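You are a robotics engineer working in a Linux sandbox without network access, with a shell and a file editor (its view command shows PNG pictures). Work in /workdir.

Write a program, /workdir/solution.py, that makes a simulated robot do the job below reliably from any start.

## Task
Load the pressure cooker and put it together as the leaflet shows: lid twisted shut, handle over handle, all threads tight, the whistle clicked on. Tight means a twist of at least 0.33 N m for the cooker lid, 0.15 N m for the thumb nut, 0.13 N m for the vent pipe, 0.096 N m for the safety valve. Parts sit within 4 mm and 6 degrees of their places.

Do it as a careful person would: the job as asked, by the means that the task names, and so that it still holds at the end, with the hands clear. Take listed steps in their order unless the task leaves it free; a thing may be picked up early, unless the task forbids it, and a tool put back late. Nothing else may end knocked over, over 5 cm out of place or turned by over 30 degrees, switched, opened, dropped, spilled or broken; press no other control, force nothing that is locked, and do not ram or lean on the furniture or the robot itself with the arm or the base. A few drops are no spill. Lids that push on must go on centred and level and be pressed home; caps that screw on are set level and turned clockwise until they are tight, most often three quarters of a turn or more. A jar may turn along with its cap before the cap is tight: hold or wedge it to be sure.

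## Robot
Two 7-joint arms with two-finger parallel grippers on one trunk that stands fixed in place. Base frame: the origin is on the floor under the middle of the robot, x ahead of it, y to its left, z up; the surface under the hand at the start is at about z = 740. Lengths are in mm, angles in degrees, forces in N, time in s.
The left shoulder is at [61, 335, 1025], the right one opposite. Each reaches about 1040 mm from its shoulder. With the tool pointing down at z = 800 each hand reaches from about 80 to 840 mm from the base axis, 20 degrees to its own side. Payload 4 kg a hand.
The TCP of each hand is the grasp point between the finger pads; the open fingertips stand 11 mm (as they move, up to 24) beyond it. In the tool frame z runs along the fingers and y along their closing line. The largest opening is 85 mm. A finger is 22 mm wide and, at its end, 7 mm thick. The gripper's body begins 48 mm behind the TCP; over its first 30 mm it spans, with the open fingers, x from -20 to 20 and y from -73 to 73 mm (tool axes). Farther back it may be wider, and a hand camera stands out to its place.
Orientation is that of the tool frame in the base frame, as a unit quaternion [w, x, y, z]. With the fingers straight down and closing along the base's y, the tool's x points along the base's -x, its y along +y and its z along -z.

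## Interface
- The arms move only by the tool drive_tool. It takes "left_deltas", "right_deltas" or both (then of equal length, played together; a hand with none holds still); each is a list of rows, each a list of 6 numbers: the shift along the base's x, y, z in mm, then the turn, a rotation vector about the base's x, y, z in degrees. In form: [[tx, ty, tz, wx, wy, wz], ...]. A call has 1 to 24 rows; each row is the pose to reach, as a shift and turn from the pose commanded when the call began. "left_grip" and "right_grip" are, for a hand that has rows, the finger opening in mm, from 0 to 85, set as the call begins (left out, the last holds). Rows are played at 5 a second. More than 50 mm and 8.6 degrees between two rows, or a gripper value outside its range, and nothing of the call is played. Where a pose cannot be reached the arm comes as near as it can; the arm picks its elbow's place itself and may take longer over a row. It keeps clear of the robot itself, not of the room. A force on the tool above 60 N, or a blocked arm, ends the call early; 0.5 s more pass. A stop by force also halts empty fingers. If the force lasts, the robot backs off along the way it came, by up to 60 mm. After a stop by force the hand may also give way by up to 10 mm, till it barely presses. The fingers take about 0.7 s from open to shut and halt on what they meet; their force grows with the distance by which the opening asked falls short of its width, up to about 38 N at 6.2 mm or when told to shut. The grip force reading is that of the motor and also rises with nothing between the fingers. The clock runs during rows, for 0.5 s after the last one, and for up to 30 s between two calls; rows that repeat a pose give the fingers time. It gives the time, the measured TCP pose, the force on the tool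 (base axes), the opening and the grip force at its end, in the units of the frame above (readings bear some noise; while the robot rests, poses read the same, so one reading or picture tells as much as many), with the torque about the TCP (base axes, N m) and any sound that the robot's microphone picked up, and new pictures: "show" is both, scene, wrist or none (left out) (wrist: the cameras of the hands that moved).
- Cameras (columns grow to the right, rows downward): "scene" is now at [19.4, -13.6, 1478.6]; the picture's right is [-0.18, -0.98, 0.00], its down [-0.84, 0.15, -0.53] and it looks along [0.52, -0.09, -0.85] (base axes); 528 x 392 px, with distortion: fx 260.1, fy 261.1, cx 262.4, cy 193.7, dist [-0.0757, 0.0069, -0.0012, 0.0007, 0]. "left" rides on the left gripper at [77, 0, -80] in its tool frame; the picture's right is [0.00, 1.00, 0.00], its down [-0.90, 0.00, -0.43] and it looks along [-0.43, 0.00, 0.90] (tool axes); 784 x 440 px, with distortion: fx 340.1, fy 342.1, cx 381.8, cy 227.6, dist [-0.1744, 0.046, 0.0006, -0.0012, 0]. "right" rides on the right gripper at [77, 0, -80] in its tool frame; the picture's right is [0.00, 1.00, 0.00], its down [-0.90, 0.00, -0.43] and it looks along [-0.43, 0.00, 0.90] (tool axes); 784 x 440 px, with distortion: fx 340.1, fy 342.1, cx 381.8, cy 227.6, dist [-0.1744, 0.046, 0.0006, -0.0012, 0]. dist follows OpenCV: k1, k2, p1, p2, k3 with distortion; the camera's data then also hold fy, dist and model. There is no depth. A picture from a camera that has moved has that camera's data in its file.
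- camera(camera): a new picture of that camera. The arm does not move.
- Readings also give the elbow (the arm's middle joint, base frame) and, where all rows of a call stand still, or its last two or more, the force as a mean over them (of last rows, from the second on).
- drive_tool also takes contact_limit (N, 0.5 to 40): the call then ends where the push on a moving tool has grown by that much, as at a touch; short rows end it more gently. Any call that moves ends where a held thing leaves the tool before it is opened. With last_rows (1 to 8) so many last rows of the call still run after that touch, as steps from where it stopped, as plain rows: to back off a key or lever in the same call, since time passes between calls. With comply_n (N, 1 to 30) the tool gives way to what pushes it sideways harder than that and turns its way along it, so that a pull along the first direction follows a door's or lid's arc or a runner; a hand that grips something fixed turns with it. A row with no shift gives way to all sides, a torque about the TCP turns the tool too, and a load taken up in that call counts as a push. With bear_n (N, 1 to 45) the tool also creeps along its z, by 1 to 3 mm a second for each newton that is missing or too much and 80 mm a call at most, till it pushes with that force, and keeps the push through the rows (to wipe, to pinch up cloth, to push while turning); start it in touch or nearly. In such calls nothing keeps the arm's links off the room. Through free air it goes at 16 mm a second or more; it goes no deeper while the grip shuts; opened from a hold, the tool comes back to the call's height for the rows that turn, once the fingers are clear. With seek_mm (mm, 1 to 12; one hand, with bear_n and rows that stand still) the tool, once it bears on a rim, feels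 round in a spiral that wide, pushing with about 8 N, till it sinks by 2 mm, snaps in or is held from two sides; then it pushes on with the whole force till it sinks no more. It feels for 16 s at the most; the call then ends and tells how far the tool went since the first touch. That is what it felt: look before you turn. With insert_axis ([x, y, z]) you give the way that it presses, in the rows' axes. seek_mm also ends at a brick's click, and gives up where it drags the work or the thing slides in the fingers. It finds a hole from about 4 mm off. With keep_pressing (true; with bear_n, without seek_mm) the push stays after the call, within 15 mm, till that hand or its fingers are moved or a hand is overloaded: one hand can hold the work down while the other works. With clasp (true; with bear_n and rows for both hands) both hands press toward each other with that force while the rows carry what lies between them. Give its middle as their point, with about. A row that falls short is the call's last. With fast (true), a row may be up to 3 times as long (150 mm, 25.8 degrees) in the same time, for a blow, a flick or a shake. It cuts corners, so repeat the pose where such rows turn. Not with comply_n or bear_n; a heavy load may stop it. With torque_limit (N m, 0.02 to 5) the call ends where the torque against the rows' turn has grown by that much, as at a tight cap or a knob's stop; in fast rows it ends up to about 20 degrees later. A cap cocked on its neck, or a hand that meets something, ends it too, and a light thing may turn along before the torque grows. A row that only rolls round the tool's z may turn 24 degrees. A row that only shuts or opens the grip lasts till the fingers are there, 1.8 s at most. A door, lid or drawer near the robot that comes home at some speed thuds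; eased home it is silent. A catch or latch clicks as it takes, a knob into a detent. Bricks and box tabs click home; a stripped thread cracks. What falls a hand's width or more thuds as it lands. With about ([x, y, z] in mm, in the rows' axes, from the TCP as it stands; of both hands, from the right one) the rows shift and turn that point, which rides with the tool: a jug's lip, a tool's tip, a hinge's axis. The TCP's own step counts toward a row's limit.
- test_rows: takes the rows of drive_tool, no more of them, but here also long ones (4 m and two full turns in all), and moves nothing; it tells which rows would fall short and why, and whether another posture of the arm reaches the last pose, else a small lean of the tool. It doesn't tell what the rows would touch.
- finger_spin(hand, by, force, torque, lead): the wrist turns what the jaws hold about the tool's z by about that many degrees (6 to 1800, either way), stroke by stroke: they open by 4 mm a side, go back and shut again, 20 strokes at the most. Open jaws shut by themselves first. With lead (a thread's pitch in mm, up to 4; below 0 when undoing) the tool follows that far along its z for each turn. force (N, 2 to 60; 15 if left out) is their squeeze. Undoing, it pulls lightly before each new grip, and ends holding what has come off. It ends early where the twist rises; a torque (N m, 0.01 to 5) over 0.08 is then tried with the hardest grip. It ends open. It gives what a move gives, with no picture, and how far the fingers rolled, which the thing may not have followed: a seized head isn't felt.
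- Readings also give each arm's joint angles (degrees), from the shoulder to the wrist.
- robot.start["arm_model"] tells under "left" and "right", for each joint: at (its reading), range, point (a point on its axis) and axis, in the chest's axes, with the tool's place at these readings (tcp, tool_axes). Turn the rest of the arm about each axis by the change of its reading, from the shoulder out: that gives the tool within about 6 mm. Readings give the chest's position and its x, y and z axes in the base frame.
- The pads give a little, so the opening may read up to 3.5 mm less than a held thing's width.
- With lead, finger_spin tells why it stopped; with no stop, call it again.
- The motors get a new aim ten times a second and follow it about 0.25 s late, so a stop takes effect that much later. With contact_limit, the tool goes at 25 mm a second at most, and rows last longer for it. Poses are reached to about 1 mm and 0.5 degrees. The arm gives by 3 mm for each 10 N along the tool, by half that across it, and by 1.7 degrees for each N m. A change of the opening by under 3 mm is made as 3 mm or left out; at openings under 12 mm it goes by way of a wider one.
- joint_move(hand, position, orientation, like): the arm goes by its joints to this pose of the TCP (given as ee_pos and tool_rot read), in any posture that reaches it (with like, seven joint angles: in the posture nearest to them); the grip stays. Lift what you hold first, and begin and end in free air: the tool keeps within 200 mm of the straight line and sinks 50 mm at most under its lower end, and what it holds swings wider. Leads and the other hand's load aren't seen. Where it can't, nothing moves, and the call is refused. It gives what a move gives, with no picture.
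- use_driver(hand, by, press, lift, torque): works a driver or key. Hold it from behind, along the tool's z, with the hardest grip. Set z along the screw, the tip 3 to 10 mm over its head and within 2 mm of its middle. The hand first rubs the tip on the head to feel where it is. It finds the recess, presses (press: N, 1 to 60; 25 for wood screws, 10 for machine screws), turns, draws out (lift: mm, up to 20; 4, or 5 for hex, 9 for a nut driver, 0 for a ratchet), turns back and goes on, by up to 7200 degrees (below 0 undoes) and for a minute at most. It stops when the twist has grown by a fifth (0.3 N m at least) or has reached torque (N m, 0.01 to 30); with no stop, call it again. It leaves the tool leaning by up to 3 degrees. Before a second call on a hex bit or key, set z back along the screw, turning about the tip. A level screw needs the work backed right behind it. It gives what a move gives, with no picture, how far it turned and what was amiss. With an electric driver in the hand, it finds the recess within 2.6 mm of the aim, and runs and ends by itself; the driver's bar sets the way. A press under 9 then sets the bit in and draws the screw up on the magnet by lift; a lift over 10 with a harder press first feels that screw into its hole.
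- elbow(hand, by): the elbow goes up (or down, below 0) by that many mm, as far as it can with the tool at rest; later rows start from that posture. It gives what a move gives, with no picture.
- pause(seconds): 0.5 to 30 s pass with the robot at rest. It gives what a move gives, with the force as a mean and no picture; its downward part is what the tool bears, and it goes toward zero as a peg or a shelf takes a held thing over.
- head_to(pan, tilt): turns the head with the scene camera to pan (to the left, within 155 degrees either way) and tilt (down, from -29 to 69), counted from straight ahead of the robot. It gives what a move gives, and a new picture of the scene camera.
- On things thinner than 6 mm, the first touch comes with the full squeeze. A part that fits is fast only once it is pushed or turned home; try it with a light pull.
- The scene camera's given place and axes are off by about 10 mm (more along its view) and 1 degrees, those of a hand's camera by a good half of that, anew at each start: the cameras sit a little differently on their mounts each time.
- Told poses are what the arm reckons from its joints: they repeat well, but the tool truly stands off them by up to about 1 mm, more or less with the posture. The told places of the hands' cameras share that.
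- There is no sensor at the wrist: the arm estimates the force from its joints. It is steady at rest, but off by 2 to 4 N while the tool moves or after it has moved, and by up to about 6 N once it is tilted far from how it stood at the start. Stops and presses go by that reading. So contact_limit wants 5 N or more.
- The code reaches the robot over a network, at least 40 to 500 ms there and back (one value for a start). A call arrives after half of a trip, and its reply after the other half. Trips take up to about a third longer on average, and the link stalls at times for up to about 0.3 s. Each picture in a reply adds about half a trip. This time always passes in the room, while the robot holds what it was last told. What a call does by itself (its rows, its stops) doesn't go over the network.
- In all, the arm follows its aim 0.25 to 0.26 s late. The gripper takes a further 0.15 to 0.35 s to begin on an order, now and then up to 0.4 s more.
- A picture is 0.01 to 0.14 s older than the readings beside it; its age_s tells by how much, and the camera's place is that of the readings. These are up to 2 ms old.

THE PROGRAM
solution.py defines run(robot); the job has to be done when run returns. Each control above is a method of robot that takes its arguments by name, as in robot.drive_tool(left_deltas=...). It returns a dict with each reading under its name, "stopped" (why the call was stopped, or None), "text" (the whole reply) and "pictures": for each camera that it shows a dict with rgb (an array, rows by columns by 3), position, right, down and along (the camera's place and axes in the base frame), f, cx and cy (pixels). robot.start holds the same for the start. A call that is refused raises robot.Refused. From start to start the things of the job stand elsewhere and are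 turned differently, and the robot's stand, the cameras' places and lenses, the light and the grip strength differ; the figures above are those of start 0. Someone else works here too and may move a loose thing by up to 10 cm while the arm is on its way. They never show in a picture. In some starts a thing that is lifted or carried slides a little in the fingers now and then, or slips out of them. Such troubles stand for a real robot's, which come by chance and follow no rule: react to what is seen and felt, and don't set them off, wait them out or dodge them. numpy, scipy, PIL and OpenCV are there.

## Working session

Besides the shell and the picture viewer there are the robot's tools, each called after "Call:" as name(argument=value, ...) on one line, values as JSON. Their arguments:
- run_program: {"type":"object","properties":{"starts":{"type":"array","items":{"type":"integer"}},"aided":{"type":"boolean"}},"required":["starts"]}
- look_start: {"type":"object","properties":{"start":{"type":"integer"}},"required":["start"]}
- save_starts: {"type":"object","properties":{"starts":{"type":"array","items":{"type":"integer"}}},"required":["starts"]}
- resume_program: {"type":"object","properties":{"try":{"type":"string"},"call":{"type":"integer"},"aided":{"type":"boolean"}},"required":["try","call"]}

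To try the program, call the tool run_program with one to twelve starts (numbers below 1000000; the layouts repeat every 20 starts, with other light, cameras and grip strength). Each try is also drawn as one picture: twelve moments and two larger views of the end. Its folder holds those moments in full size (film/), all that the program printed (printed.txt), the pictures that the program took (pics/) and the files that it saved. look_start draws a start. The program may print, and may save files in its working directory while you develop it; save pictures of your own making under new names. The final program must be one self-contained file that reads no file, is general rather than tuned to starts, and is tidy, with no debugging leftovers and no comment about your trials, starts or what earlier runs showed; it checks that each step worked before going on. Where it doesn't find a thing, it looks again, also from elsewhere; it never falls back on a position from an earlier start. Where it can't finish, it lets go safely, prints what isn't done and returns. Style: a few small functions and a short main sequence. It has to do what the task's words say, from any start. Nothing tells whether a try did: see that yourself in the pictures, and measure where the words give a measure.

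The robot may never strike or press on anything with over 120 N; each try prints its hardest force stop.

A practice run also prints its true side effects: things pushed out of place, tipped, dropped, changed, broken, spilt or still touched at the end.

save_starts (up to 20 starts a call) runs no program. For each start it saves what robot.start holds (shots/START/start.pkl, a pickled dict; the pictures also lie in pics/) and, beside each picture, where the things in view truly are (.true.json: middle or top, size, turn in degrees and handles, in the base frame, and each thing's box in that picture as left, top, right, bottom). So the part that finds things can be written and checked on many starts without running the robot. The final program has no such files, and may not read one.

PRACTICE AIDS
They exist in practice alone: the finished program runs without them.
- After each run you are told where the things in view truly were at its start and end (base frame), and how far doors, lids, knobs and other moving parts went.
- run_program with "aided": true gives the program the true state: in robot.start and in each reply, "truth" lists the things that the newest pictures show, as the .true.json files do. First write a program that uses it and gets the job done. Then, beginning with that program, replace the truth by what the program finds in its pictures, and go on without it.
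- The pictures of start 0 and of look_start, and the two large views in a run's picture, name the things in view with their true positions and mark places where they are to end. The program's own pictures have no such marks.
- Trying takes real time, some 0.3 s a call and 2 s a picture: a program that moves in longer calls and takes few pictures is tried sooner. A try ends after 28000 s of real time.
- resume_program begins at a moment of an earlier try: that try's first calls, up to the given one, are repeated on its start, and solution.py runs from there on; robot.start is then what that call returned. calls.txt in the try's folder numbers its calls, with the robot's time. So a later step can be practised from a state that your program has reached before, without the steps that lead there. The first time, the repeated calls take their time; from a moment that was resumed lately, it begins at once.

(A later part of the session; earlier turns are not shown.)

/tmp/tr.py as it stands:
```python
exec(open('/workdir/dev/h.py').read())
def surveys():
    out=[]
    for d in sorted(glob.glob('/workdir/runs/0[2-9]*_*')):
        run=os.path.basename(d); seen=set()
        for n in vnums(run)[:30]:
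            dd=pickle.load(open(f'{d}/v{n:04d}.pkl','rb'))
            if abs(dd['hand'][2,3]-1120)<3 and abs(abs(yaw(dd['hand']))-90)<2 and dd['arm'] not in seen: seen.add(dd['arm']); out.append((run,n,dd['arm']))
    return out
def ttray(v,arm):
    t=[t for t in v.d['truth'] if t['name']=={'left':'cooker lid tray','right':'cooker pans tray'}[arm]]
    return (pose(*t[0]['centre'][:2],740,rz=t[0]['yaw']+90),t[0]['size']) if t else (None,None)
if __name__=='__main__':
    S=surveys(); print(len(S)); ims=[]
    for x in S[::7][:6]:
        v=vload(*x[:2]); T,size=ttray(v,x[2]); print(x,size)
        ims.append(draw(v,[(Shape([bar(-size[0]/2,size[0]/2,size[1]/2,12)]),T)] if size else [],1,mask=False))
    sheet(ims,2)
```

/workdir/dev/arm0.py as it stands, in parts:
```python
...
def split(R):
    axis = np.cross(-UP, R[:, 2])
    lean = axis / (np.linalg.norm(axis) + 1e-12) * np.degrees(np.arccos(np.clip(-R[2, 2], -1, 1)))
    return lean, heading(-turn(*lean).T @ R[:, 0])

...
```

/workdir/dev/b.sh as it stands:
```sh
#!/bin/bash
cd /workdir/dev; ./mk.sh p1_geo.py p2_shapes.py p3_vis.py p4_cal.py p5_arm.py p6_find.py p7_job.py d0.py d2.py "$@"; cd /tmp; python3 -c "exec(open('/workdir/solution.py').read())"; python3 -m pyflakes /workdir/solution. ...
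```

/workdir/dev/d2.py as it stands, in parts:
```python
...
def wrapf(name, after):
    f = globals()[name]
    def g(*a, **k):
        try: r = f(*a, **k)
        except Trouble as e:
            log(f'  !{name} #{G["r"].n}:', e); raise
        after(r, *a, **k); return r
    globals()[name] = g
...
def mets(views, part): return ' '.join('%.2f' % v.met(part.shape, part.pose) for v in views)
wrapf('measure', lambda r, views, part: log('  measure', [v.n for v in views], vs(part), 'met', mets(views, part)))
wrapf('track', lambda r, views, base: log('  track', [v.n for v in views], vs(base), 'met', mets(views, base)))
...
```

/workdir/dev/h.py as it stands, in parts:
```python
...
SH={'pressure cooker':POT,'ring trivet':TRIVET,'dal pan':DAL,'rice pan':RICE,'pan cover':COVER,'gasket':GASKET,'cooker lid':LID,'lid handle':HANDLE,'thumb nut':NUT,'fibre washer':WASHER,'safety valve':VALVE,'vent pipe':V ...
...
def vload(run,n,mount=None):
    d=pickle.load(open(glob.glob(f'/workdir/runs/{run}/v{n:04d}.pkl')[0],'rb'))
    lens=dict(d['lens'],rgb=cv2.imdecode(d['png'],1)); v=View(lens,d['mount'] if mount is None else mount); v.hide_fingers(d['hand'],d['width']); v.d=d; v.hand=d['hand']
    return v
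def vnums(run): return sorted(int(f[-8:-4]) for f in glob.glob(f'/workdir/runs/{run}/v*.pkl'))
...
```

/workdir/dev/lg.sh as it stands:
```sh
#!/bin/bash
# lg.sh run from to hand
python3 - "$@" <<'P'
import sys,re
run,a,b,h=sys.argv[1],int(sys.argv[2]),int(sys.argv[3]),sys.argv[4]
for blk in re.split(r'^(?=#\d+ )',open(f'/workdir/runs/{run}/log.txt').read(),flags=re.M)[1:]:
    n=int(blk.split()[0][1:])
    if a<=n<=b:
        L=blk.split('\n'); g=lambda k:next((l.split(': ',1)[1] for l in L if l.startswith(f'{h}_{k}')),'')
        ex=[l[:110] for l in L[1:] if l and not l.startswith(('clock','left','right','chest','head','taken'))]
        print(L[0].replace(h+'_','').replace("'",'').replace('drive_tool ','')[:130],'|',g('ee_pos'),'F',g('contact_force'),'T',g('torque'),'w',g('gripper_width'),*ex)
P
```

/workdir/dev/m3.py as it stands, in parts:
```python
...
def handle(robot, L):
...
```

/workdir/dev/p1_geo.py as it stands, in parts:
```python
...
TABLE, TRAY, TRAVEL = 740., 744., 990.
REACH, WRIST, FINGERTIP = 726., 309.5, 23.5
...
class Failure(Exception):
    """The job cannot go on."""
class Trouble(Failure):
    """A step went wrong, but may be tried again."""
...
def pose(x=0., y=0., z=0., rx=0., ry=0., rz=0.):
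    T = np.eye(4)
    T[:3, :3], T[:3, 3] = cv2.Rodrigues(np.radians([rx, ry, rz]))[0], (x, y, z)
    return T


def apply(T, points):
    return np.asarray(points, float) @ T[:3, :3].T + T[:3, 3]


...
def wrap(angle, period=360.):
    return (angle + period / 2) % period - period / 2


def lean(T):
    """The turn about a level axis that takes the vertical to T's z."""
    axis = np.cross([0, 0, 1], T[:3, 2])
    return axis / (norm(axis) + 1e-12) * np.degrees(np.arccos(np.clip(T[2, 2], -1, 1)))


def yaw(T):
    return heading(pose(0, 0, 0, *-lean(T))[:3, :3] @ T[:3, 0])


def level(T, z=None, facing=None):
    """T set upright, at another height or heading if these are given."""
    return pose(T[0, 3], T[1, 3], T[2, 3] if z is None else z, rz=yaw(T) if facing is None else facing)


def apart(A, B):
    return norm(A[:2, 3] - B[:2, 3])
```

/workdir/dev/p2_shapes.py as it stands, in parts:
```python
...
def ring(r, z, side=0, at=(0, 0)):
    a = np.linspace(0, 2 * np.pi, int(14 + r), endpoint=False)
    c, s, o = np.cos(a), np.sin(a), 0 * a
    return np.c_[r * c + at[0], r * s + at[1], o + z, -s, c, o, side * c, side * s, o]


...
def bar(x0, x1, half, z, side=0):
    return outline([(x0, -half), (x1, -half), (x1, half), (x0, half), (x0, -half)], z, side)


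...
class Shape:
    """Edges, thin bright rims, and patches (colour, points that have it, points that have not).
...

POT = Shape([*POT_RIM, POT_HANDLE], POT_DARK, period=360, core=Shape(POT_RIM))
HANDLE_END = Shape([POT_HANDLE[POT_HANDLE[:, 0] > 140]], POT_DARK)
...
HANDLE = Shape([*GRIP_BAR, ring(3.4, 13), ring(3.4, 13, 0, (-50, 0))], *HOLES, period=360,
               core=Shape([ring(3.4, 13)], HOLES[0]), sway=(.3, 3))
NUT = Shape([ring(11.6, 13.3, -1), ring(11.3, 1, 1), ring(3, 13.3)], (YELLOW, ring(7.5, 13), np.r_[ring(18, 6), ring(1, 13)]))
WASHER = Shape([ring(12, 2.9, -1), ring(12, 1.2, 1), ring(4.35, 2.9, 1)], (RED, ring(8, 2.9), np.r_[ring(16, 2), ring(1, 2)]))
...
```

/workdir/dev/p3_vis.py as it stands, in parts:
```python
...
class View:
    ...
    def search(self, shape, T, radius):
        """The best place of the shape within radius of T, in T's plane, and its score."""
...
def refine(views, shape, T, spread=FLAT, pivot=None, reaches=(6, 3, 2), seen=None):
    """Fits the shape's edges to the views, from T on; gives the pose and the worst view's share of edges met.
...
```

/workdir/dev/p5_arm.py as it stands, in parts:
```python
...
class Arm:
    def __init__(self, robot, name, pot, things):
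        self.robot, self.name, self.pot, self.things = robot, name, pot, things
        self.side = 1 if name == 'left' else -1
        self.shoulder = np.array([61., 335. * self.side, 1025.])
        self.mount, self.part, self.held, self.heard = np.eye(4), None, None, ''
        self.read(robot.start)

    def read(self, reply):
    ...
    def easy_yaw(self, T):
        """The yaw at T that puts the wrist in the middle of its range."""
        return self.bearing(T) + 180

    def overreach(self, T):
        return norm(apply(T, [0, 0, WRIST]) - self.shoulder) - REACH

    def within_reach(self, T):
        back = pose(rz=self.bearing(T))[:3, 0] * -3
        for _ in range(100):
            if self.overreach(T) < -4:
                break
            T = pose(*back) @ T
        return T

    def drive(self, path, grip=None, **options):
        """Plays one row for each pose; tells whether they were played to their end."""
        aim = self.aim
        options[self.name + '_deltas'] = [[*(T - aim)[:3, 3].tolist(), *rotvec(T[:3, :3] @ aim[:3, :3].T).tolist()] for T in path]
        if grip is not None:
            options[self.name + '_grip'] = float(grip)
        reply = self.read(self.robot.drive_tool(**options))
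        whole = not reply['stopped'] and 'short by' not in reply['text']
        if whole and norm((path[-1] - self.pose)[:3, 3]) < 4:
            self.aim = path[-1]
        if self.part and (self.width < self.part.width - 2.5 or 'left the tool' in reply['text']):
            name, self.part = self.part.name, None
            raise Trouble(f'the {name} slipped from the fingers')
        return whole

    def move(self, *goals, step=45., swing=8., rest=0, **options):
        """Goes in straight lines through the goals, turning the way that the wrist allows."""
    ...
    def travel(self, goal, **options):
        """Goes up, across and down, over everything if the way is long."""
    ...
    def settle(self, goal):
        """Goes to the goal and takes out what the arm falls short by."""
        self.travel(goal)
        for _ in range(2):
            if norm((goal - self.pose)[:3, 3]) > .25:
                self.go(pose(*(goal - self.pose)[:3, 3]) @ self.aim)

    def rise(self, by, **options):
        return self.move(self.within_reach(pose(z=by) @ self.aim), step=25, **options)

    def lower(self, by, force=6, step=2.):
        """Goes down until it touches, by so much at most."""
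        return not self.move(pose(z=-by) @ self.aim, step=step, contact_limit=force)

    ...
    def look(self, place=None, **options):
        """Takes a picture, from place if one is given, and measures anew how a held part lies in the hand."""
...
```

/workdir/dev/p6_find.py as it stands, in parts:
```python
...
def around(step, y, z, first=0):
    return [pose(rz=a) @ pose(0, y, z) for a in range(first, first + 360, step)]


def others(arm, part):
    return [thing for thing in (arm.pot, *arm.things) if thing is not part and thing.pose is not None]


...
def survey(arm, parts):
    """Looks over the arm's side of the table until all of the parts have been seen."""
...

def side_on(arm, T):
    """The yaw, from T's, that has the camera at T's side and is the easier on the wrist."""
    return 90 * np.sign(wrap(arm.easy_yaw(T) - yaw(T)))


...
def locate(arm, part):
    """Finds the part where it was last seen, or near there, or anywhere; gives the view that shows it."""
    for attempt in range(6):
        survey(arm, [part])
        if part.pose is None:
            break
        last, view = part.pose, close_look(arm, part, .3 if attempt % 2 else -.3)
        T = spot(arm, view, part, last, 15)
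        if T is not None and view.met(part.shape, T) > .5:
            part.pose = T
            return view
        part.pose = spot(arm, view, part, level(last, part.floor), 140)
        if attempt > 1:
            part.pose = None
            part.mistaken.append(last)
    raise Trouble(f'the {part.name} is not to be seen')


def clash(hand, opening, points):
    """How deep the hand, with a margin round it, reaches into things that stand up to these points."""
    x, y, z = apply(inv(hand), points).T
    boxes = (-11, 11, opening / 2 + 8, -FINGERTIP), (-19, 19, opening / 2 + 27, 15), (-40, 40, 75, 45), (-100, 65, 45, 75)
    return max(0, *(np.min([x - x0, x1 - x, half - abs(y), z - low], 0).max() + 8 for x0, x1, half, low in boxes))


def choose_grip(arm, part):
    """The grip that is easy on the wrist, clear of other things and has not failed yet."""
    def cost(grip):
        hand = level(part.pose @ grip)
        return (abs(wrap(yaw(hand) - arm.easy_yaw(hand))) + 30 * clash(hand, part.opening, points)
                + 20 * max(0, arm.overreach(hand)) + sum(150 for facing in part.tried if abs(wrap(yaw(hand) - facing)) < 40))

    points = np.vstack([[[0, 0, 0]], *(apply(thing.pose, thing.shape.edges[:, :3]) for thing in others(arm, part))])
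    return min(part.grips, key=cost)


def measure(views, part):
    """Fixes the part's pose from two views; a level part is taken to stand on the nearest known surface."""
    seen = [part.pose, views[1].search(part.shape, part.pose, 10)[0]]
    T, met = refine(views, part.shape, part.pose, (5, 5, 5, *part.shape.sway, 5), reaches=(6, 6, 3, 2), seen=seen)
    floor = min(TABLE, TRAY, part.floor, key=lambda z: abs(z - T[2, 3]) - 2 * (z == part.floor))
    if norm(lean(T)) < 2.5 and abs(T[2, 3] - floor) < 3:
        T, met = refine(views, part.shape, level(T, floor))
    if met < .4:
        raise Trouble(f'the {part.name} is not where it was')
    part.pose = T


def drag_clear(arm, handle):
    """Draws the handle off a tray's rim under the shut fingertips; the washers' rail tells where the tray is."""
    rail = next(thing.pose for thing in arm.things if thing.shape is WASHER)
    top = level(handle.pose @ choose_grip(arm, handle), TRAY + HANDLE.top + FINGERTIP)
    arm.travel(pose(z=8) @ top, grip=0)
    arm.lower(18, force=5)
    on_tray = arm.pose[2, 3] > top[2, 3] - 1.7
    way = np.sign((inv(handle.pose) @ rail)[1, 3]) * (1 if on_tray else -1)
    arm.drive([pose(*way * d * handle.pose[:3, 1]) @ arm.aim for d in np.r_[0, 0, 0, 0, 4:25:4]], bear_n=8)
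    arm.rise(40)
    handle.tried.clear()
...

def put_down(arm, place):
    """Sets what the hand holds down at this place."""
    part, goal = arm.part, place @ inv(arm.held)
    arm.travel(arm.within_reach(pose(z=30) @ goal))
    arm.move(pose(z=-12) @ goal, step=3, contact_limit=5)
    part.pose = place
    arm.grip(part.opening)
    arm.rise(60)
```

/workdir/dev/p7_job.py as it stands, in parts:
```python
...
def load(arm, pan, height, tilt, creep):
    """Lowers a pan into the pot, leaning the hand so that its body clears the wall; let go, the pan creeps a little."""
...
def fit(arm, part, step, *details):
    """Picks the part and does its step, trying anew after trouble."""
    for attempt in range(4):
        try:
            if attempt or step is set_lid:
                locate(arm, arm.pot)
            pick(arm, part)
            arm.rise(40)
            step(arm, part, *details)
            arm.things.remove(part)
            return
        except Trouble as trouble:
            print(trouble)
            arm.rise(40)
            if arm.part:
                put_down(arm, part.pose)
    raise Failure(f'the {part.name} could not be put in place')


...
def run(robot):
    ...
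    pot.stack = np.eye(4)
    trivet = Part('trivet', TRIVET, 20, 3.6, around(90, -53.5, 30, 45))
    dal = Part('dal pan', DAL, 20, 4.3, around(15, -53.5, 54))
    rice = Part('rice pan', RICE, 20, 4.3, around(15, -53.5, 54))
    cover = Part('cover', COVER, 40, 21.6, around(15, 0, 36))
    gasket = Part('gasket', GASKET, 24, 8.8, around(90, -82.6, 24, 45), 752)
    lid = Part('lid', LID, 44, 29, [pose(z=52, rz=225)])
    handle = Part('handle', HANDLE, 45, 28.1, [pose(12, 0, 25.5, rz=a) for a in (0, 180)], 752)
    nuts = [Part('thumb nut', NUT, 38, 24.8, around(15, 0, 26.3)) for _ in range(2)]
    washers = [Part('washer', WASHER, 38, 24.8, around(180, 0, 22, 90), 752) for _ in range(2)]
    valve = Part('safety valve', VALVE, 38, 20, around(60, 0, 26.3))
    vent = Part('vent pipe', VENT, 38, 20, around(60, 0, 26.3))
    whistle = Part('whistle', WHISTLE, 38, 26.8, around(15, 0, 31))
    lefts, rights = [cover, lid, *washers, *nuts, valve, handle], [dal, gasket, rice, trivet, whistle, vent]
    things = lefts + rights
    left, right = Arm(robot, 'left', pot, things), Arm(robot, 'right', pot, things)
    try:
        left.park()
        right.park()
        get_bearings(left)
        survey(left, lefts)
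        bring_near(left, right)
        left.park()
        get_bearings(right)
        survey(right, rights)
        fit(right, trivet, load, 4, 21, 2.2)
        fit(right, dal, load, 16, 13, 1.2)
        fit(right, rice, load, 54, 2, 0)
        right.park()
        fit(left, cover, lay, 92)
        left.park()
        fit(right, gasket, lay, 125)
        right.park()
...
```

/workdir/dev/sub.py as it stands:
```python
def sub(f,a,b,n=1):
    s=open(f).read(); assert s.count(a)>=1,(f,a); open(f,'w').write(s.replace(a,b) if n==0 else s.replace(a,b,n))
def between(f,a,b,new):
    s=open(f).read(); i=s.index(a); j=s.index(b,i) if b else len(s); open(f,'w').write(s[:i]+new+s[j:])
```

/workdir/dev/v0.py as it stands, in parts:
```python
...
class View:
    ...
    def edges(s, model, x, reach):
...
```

View /workdir/pics/a.png

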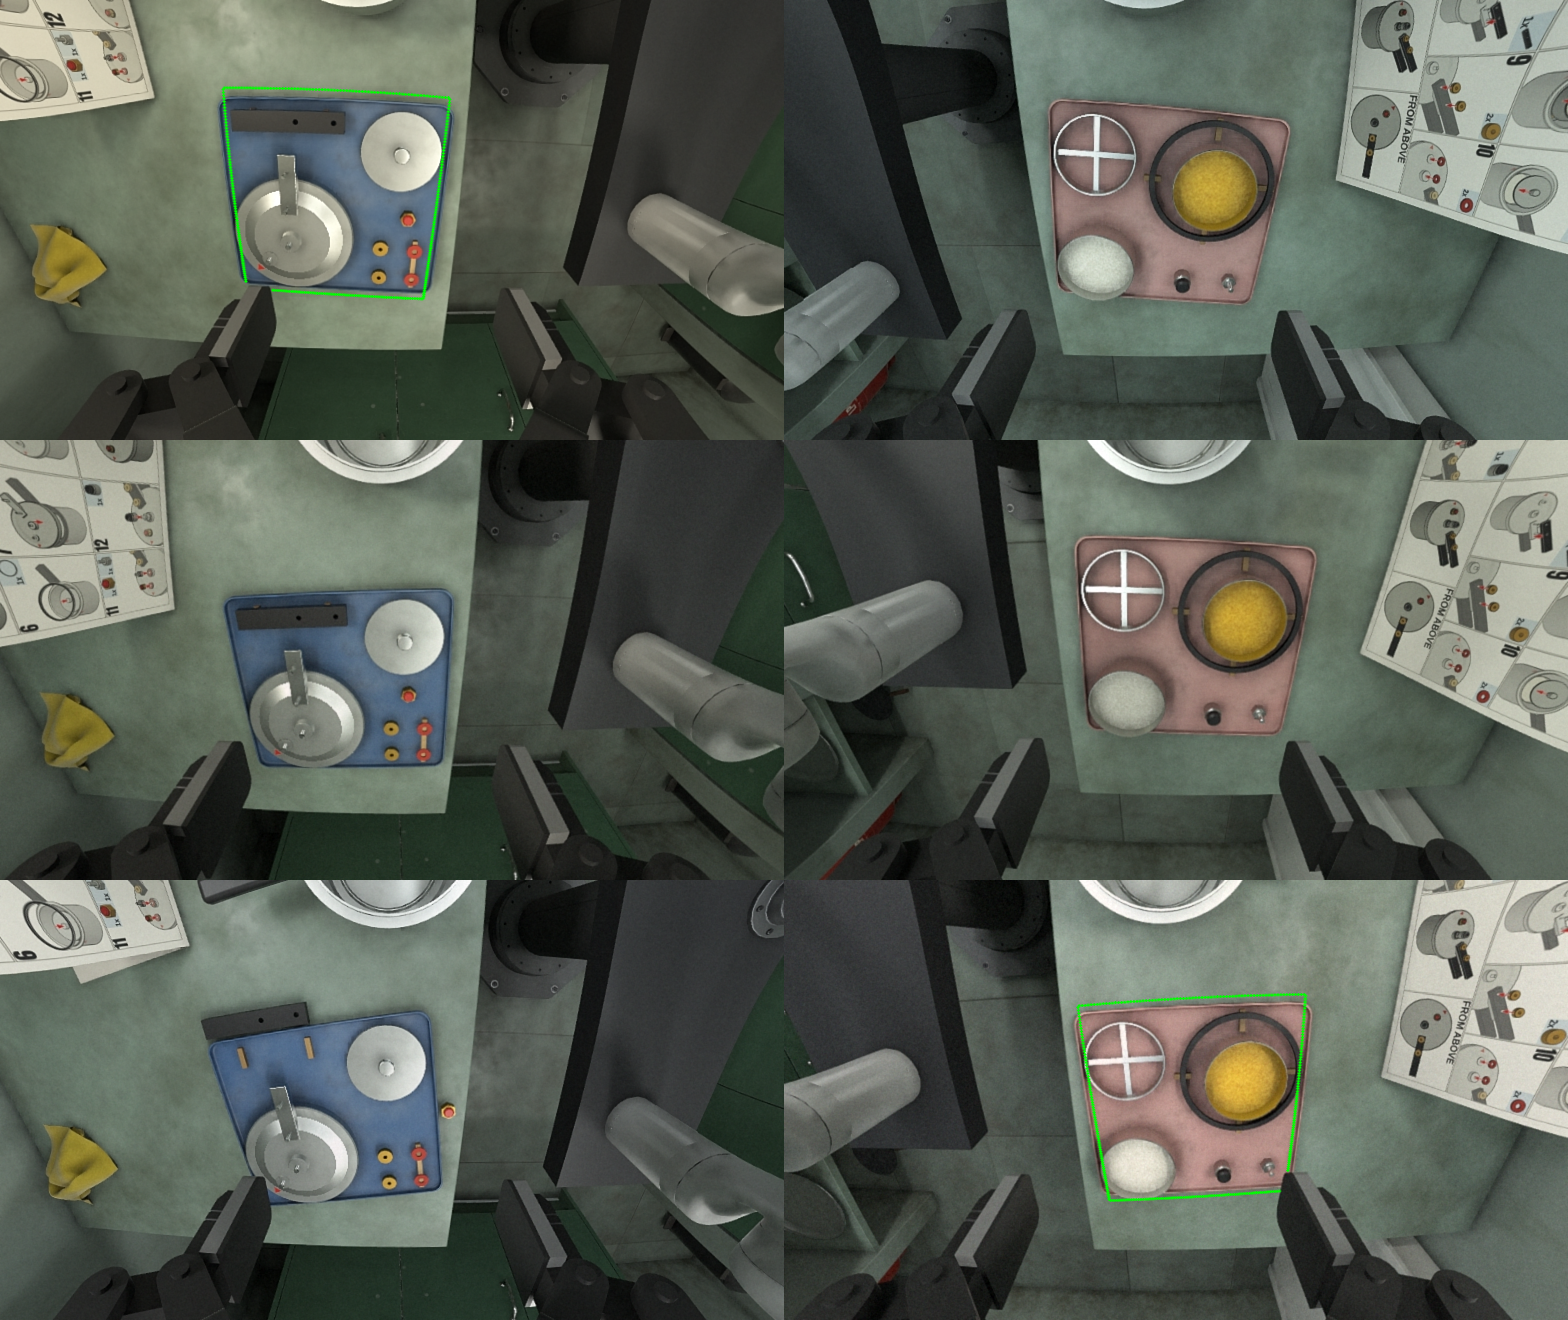

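```bash
cd /workdir/dev; ./lg.sh 027_start62 252 256 left | cut -c1-260; cat > /tmp/e.py <<'E'
from sub import *
f='p2_shapes.py'
sub(f,"ring(11.6, 13.3, -1), ring(11.3, 1, 1), ring(3, 13.3)","ring(11.8, 13.2, -1), ring(11.8, 4, 1), ring(3, 13.2)")
sub(f,"POT = Shape(","TRAY_RIM = Shape([bar(-158.5, 158.5, 148.5, 12)])\nPOT = Shape(")
E
PYTHONPATH=. python3 /tmp/e.py; cat > /tmp/d.py <<'E'
exec(open('/tmp/tr.py').read().split("if __name__")[0])
import re
S=surveys(); E=[]
for x in S[::2]:
    v=vload(*x[:2]); 
    P=None
    for n in vnums(x[0]):
        d=pickle.load(open(f'/workdir/runs/{x[0]}/v{n:04d}.pkl','rb'))
        class V: pass
        w=V(); w.d=d; P=ttray(w,x[2])[0]
        if P is not None: break
    ps=[t['centre'][:2] for t in v.d['truth'] if t['name'] in SH and t['name']!='pressure cooker' and (t['centre'][1]>0)==(x[2]=='left')]
    near=pose(*np.mean(ps,0),TABLE); t=time.time()
    T,sc=max((v.search(TRAY_RIM,near@pose(rz=a),90) for a in range(-90,90,2)),key=lambda f:f[1])
    T,met=refine([v],TRAY_RIM,T)
    if P is not None: E.append([*(T-P)[:2,3],wrap(yaw(T)-yaw(P),180),sc*10,met*10,apart(near,P),time.time()-t])
print(np.array(E))
E
python3 /tmp/d.py
```

```text
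#252 {contact_limit: 6, deltas: ([0.3, 0.3, -13.5, 0.0, 0.0, 0.0], 4)} | [370.1, 452.4, 771.2] F [0.4, -0.1, 2.3] T [-0.05, 0.17, 0.15] w 38.4
#253 {deltas: ([0.0, 0.0, 0.0, 0.0, 0.0, 0.0], 1), grip: 0.0} | [370.1, 452.3, 771.1] F [0.4, -0.1, 2.4] T [-0.04, 0.16, 0.14] w 24.3
#254 {deltas: ([0.0, 0.0, 40.0, 0.0, 0.0, 0.0], 2)} | [370.5, 453.0, 811.4] F [-0.3, 0.5, 0.9] T [0.02, 0.01, 0.1] w 24.3
#255 {deltas: ([166.8, -428.2, 155.8, -0.0, -0.0, -95.3], 24)} | [370.3, 452.3, 923.9] F [0.3, -0.1, 1.3] T [-0.02, 0.16, 0.07] w 0.0 heard: thud stopped in row 4 (left hand): the held thing left the tool; the commanded pose is now the measured one
#256 {deltas: ([0.0, 0.0, 40.0, -0.0, 0.0, -0.0], 2)} | [370.2, 452.2, 964.4] F [0.1, 1.4, 1.5] T [-0.17, -0.02, 0.05] w 0.0
[[ 0.6  1.4  0.6 10.   8.5 65.9  2.9]
 [ 0.2 -0.8  0.1  9.4  8.2 59.   2.5]
 [ 1.4 -0.2 -0.2 10.   6.7 48.1  2.5]
 [ 1.4  0.5  0.2 10.   7.1 59.9  2.5]
 [-1.  -0.7 -0.6  9.2  6.7 53.1  2.2]
 [-0.2  2.8  0.2 10.   8.2 64.7  2.2]
 [ 1.1 -0.4 -0.2  9.2  8.5 52.1  2.3]
 [ 1.5 -1.7  0.1 10.   8.6 63.4  2.4]
 [ 0.5 -0.1 -0.  10.   9.1 68.8  2.6]
 [ 0.1  1.5  0.2 10.   9.2 70.4  2.7]
 [ 1.4 -0.4 -0.1  9.2  8.5 52.1  2.7]
 [ 1.6 -1.8  0.  10.   8.5 63.4  2.2]
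 [ 0.7 -0.8 -0.   9.8  9.1 68.8  2.8]
 [ 0.   1.5  0.3 10.   9.  70.4  2.7]
 [ 2.7 -1.4  0.2 10.   9.3 68.8  2.8]
 [ 1.9 -1.9 -0.2  9.5  7.8 52.1  2.5]
 [-0.   0.6  0.2 10.   8.9 70.4  2.5]
 [ 0.9  0.6 -0.1  9.7  7.9 48.2  2.8]
 [ 0.4 -1.8 -0.5  9.1  8.5 53.1  2.3]
 [ 0.3  0.7 -0.1 10.   8.9 64.7  2.7]
 [ 2.3 -2.   0.2 10.   9.5 68.8  2.7]
 [ 1.6 -1.7 -0.1  9.4  8.2 52.1  2.7]
 [ 1.1  0.5 -0.1  9.8  8.  48.2  2.7]
 [ 0.5 -1.4 -0.3  9.2  8.4 53.1  2.1]
 [ 1.7 -1.3 -0.1 10.   9.4 68.8  2.5]
 [ 0.6 -1.1  0.   9.3  7.9 59.   2.5]
 [ 0.6  0.5 -0.6 10.   7.9 68.8  2.7]
 [ 0.5  0.8 -0.1  9.7  7.7 48.2  2.6]]
```

```bash
cd /workdir/dev; cat > /tmp/e.py <<'E'
from sub import *
f='p6_find.py'
sub(f,"def side_on(",'''def find_tray(arm, parts):
    """Finds the parts on the arm's side, and the tray on which most of them lie."""
    survey(arm, parts)
    seen = [part.pose[:2, 3] for part in parts if part.pose is not None]
    if not seen:
        raise Failure('the tray is not to be seen')
    near = pose(*np.mean(seen, 0), TABLE)
    view = arm.look(arm.within_reach(level(near, 1120, 90 * arm.side) @ pose(-110)))
    T = max((view.search(TRAY_RIM, near @ pose(rz=a), 110) for a in range(-90, 90, 2)), key=lambda fit: fit[1])[0]
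    arm.tray = refine([view], TRAY_RIM, T)[0]


def ground(arm, T):
    """The height of the tray or the table under T."""
    return TRAY if (abs(inv(arm.tray) @ T)[:2, 3] < TRAY_RIM.edges[:, :2].max(0)).all() else TABLE


def side_on(''')
between(f,"def clash(","def put_down",'''def clash(hand, opening, points):
    """How deep the hand reaches into things that stand up to these points; below zero, it is clear of them."""
    x, y, z = apply(inv(hand), points).T
    boxes = (-11, 11, opening / 2 + 8, -FINGERTIP), (-19, 19, opening / 2 + 27, 15), (-40, 40, 75, 45), (-100, 65, 45, 75)
    return max(np.min([x - x0, x1 - x, half - abs(y), z - low], 0).max() for x0, x1, half, low in boxes)


def choose_grip(arm, part):
    """The grip that is easy on the wrist, clear of other things and has not failed yet.

    A small part is taken from another side than its usual ones, if need be.
    """
    def cost(grip):
        hand = level(part.pose @ grip)
        return (abs(wrap(yaw(hand) - arm.easy_yaw(hand))) + 30 * max(0, clash(hand, part.opening, points) + 8)
                + 20 * max(0, arm.overreach(hand)) + sum(150 for facing in part.tried if abs(wrap(yaw(hand) - facing, 180)) < 25))

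    points = np.vstack([apply(arm.tray, TRAY_RIM.edges[:, :3]),
                        *(apply(thing.pose, thing.shape.edges[:, :3]) for thing in others(arm, part))])
    spare = around(10, *part.grips[0][1:3, 3]) if part.shape.size < 20 else []
    return min([*((grip, 0) for grip in part.grips), *((grip, 120) for grip in spare)], key=lambda g: cost(g[0]) + g[1])[0]


def measure(arm, views, part):
    """Fixes the part's pose from two views; a level part is taken to stand on the nearest known surface."""
    seen = [part.pose, views[1].search(part.shape, part.pose, 10)[0]]
    T, met = refine(views, part.shape, part.pose, (5, 5, 5, *part.shape.sway, 5), reaches=(6, 6, 3, 2), seen=seen)
    floor = min(ground(arm, T), max(part.floor, ground(arm, T)), key=lambda z: abs(z - T[2, 3]))
    if norm(lean(T)) < 2.5 and abs(T[2, 3] - floor) < 3:
        T, met = refine(views, part.shape, level(T, floor))
    if met < .4:
        raise Trouble(f'the {part.name} is not where it was')
    part.pose = T


def drag_clear(arm, handle, hand):
    """Draws the handle sideways off the tray's rim, under the shut fingertips."""
    inward = np.sign((inv(handle.pose) @ arm.tray)[1, 3]) * handle.pose[:3, 1]
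    way = inward if ground(arm, handle.pose) == TRAY else -inward
    arm.travel(level(hand, handle.pose[2, 3] + HANDLE.top + FINGERTIP + 10), grip=0)
    arm.lower(18, force=5)
    arm.drive([pose(*d * way[:2]) @ arm.aim for d in np.r_[0, 0, 0, 0, 4:25:4]], bear_n=8)


def pick(arm, part):
    view = locate(arm, part)
    grip = choose_grip(arm, part)
    above = level(part.pose @ grip, part.pose[2, 3] + part.shape.top + 55 + min(part.shape.size / 2, 50))
    measure(arm, [view, arm.look(arm.within_reach(above), grip=part.opening)], part)
    grip = choose_grip(arm, part) if part.shape.size < 20 and part.pose[2, 3] < TRAY + 2 else grip
    goal = level(part.pose @ grip)
    if part.shape is HANDLE and clash(goal, part.opening, apply(arm.tray, TRAY_RIM.edges[:, :3])) > 0:
        drag_clear(arm, part, goal)
        raise Trouble("the handle lay against the tray's rim")
    arm.settle(arm.within_reach(pose(z=part.shape.top + 4 + FINGERTIP - grip[2, 3]) @ goal))
    if not arm.move(pose(*(goal - arm.pose)[:3, 3]) @ arm.aim, step=4, contact_limit=6):
        if arm.pose[2, 3] > goal[2, 3] + 4:
            part.tried.append(yaw(goal))
            raise Trouble(f'the fingers met something at the {part.name}')
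        arm.rise(1)
    if abs(arm.grip(0) - part.width) > 3:
        part.tried.append(yaw(goal))
        arm.grip(part.opening)
        raise Trouble(f'the {part.name} was not gripped')
    arm.part, arm.held = part, inv(level(goal, arm.pose[2, 3])) @ part.pose


''')
sub(f,"    grip = choose_grip(arm, part) if part.shape.size < 20 and part.pose[2, 3] < TRAY + 2 else grip\n","")
sub('p5_arm.py',"self.mount, self.part, self.held, self.heard = np.eye(4), None, None, ''","self.mount, self.tray, self.part, self.held, self.heard = np.eye(4), None, None, None, ''")
sub('p5_arm.py',"self.part.width - 2.5","self.part.width - 3")
f='p7_job.py'
sub(f,"survey(left, lefts)","find_tray(left, lefts)")
sub(f,"survey(right, rights)","find_tray(right, rights)")
sub(f,"VALVE, 38, 20,","VALVE, 36, 21,")
sub(f,"VENT, 38, 20,","VENT, 36, 21,")
sub(f,"NUT, 38, 24.8,","NUT, 38, 24,")
sub(f,"WHISTLE, 38, 26.8,","WHISTLE, 38, 26,")
sub(f,"for attempt in range(4):","for attempt in range(6):")
sub('d2.py',"wrapf('measure', lambda r, views, part:","wrapf('measure', lambda r, arm, views, part:")
E
PYTHONPATH=. python3 /tmp/e.py; ./b.sh; grep -h "picked" /workdir/runs/02[567]*/dev.txt | awk '{print $4}' | sort -n | uniq -c | tr '\n' ' '
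```

```text
      1 3.4       5 3.5       8 3.6       1 3.9       1 4.2       6 4.3      10 4.4       9 4.5       1 4.6       1 8.0       2 8.4       1 8.6       3 8.7      16 8.8       2 9.2       1 12.3       1 12.7       2 12.8       1 12.9       1 13.2       1 13.3       2 19.9       2 20.0       2 20.2       2 21.5       5 21.6       3 22.0       3 22.1       1 23.1       1 23.2       2 24.3       1 24.5       4 24.7       4 24.8       7 24.9       1 25.2       1 25.3       1 25.5       1 27.9      10 28.0       4 28.1      10 28.8       1 28.9 
```

```bash
cd /workdir/dev; cat > /tmp/e.py <<'E'
from sub import *
sub('p6_find.py',"""    floor = min(ground(arm, T), max(part.floor, ground(arm, T)), key=lambda z: abs(z - T[2, 3]))
""","""    floor = part.floor if part.floor > TRAY and T[2, 3] > TRAY + 4 else ground(arm, T)
""")
E
PYTHONPATH=. python3 /tmp/e.py; ./b.sh; cat > /workdir/dev/sum.sh <<'E'
#!/bin/bash
# sum.sh run : short digest of the dev logs
for d in /workdir/runs/$1_*; do echo "--- $(basename $d) $(tail -1 $d/dev.txt)"; python3 - $d/dev.txt <<'P'
import sys,re
out=[];cur=None
for l in open(sys.argv[1]):
    if l.startswith('=='): cur=[l.split('#')[0][3:].strip()[:6]]; out.append(cur)
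    elif cur is None:
        if l.startswith(('cal','  !')): print('  ',l.strip().split('err')[-1][:60])
    elif 'inspect [' in l: cur.append('i'+l.split('inspect ')[1].split(' y')[0]+(' '+l.split()[-1] if ' tt' in l else ''))
    elif l.startswith('  slip'): cur.append('g'+l.split('gap ')[1].split()[0])
    elif l.startswith('  spin'): w=l.split(); cur.append('s'+w[4].split('.')[0]+('!' if 'torque' in l else ''))
    elif l.startswith('  !'): cur.append(l.strip())
    elif l.startswith('shut'): w=l.split(); cur.append('shut %.1f>%.1f lid %.1f'%tuple(map(float,w[1:4])))
    elif l.startswith('  torque'): cur.append('T%.2f'%float(l.split()[1]))
    elif 'drive_tool' in l or 'REFUSED' in l: cur.append('{'+l.split(':',1)[1].strip()[:50]+'}')
    elif ' held ' in l and 'err' in l:
        e=[float(x) for x in re.search(r'err \[(.*?)\]',l).group(1).split()]
        if max(map(abs,e))>2.5: cur.append('HELD%s'%e)
print('  ',' | '.join(' '.join(c) for c in out))
P
done
E
chmod +x sum.sh; ./sum.sh 027 | head -4
```

```text
--- 027_start58 clock 1094.8
    [0.5 0.3 0. ] -0.4
    [-0.6  0.9  0. ] -0.4
   trivet i[-0.2 0.3 -1.5] | dal pa i[0.8 -2.1 -0.3] | rice p i[-0.3 -2.2 -1.4] | cover i[0.1 -2.2 -0.4] | gasket i[-0.5 -0.0 1.3] | lid T0.73 shut 12.8>7.0 lid 7.3 | handle !pick #196: the handle was not gripped g0.2 i[0.4 0.0 -0.0] | thumb  g7.6 s850 s730 s553! s1! i[0.3 0.5 0.0] | thumb  g7.2 s850 s720 s552! s1! i[0.7 0.8 -0.0] | washer g3.0 i[0.1 0.6 -0.0] | washer g1.6 i[0.3 0.2 0.0] | safety !pick #336: the fingers met something at the safety valve !pick #347: the fingers met something at the safety valve !pick #358: the fingers met something at the safety valve !pick #369: the fingers met something at the safety valve
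```

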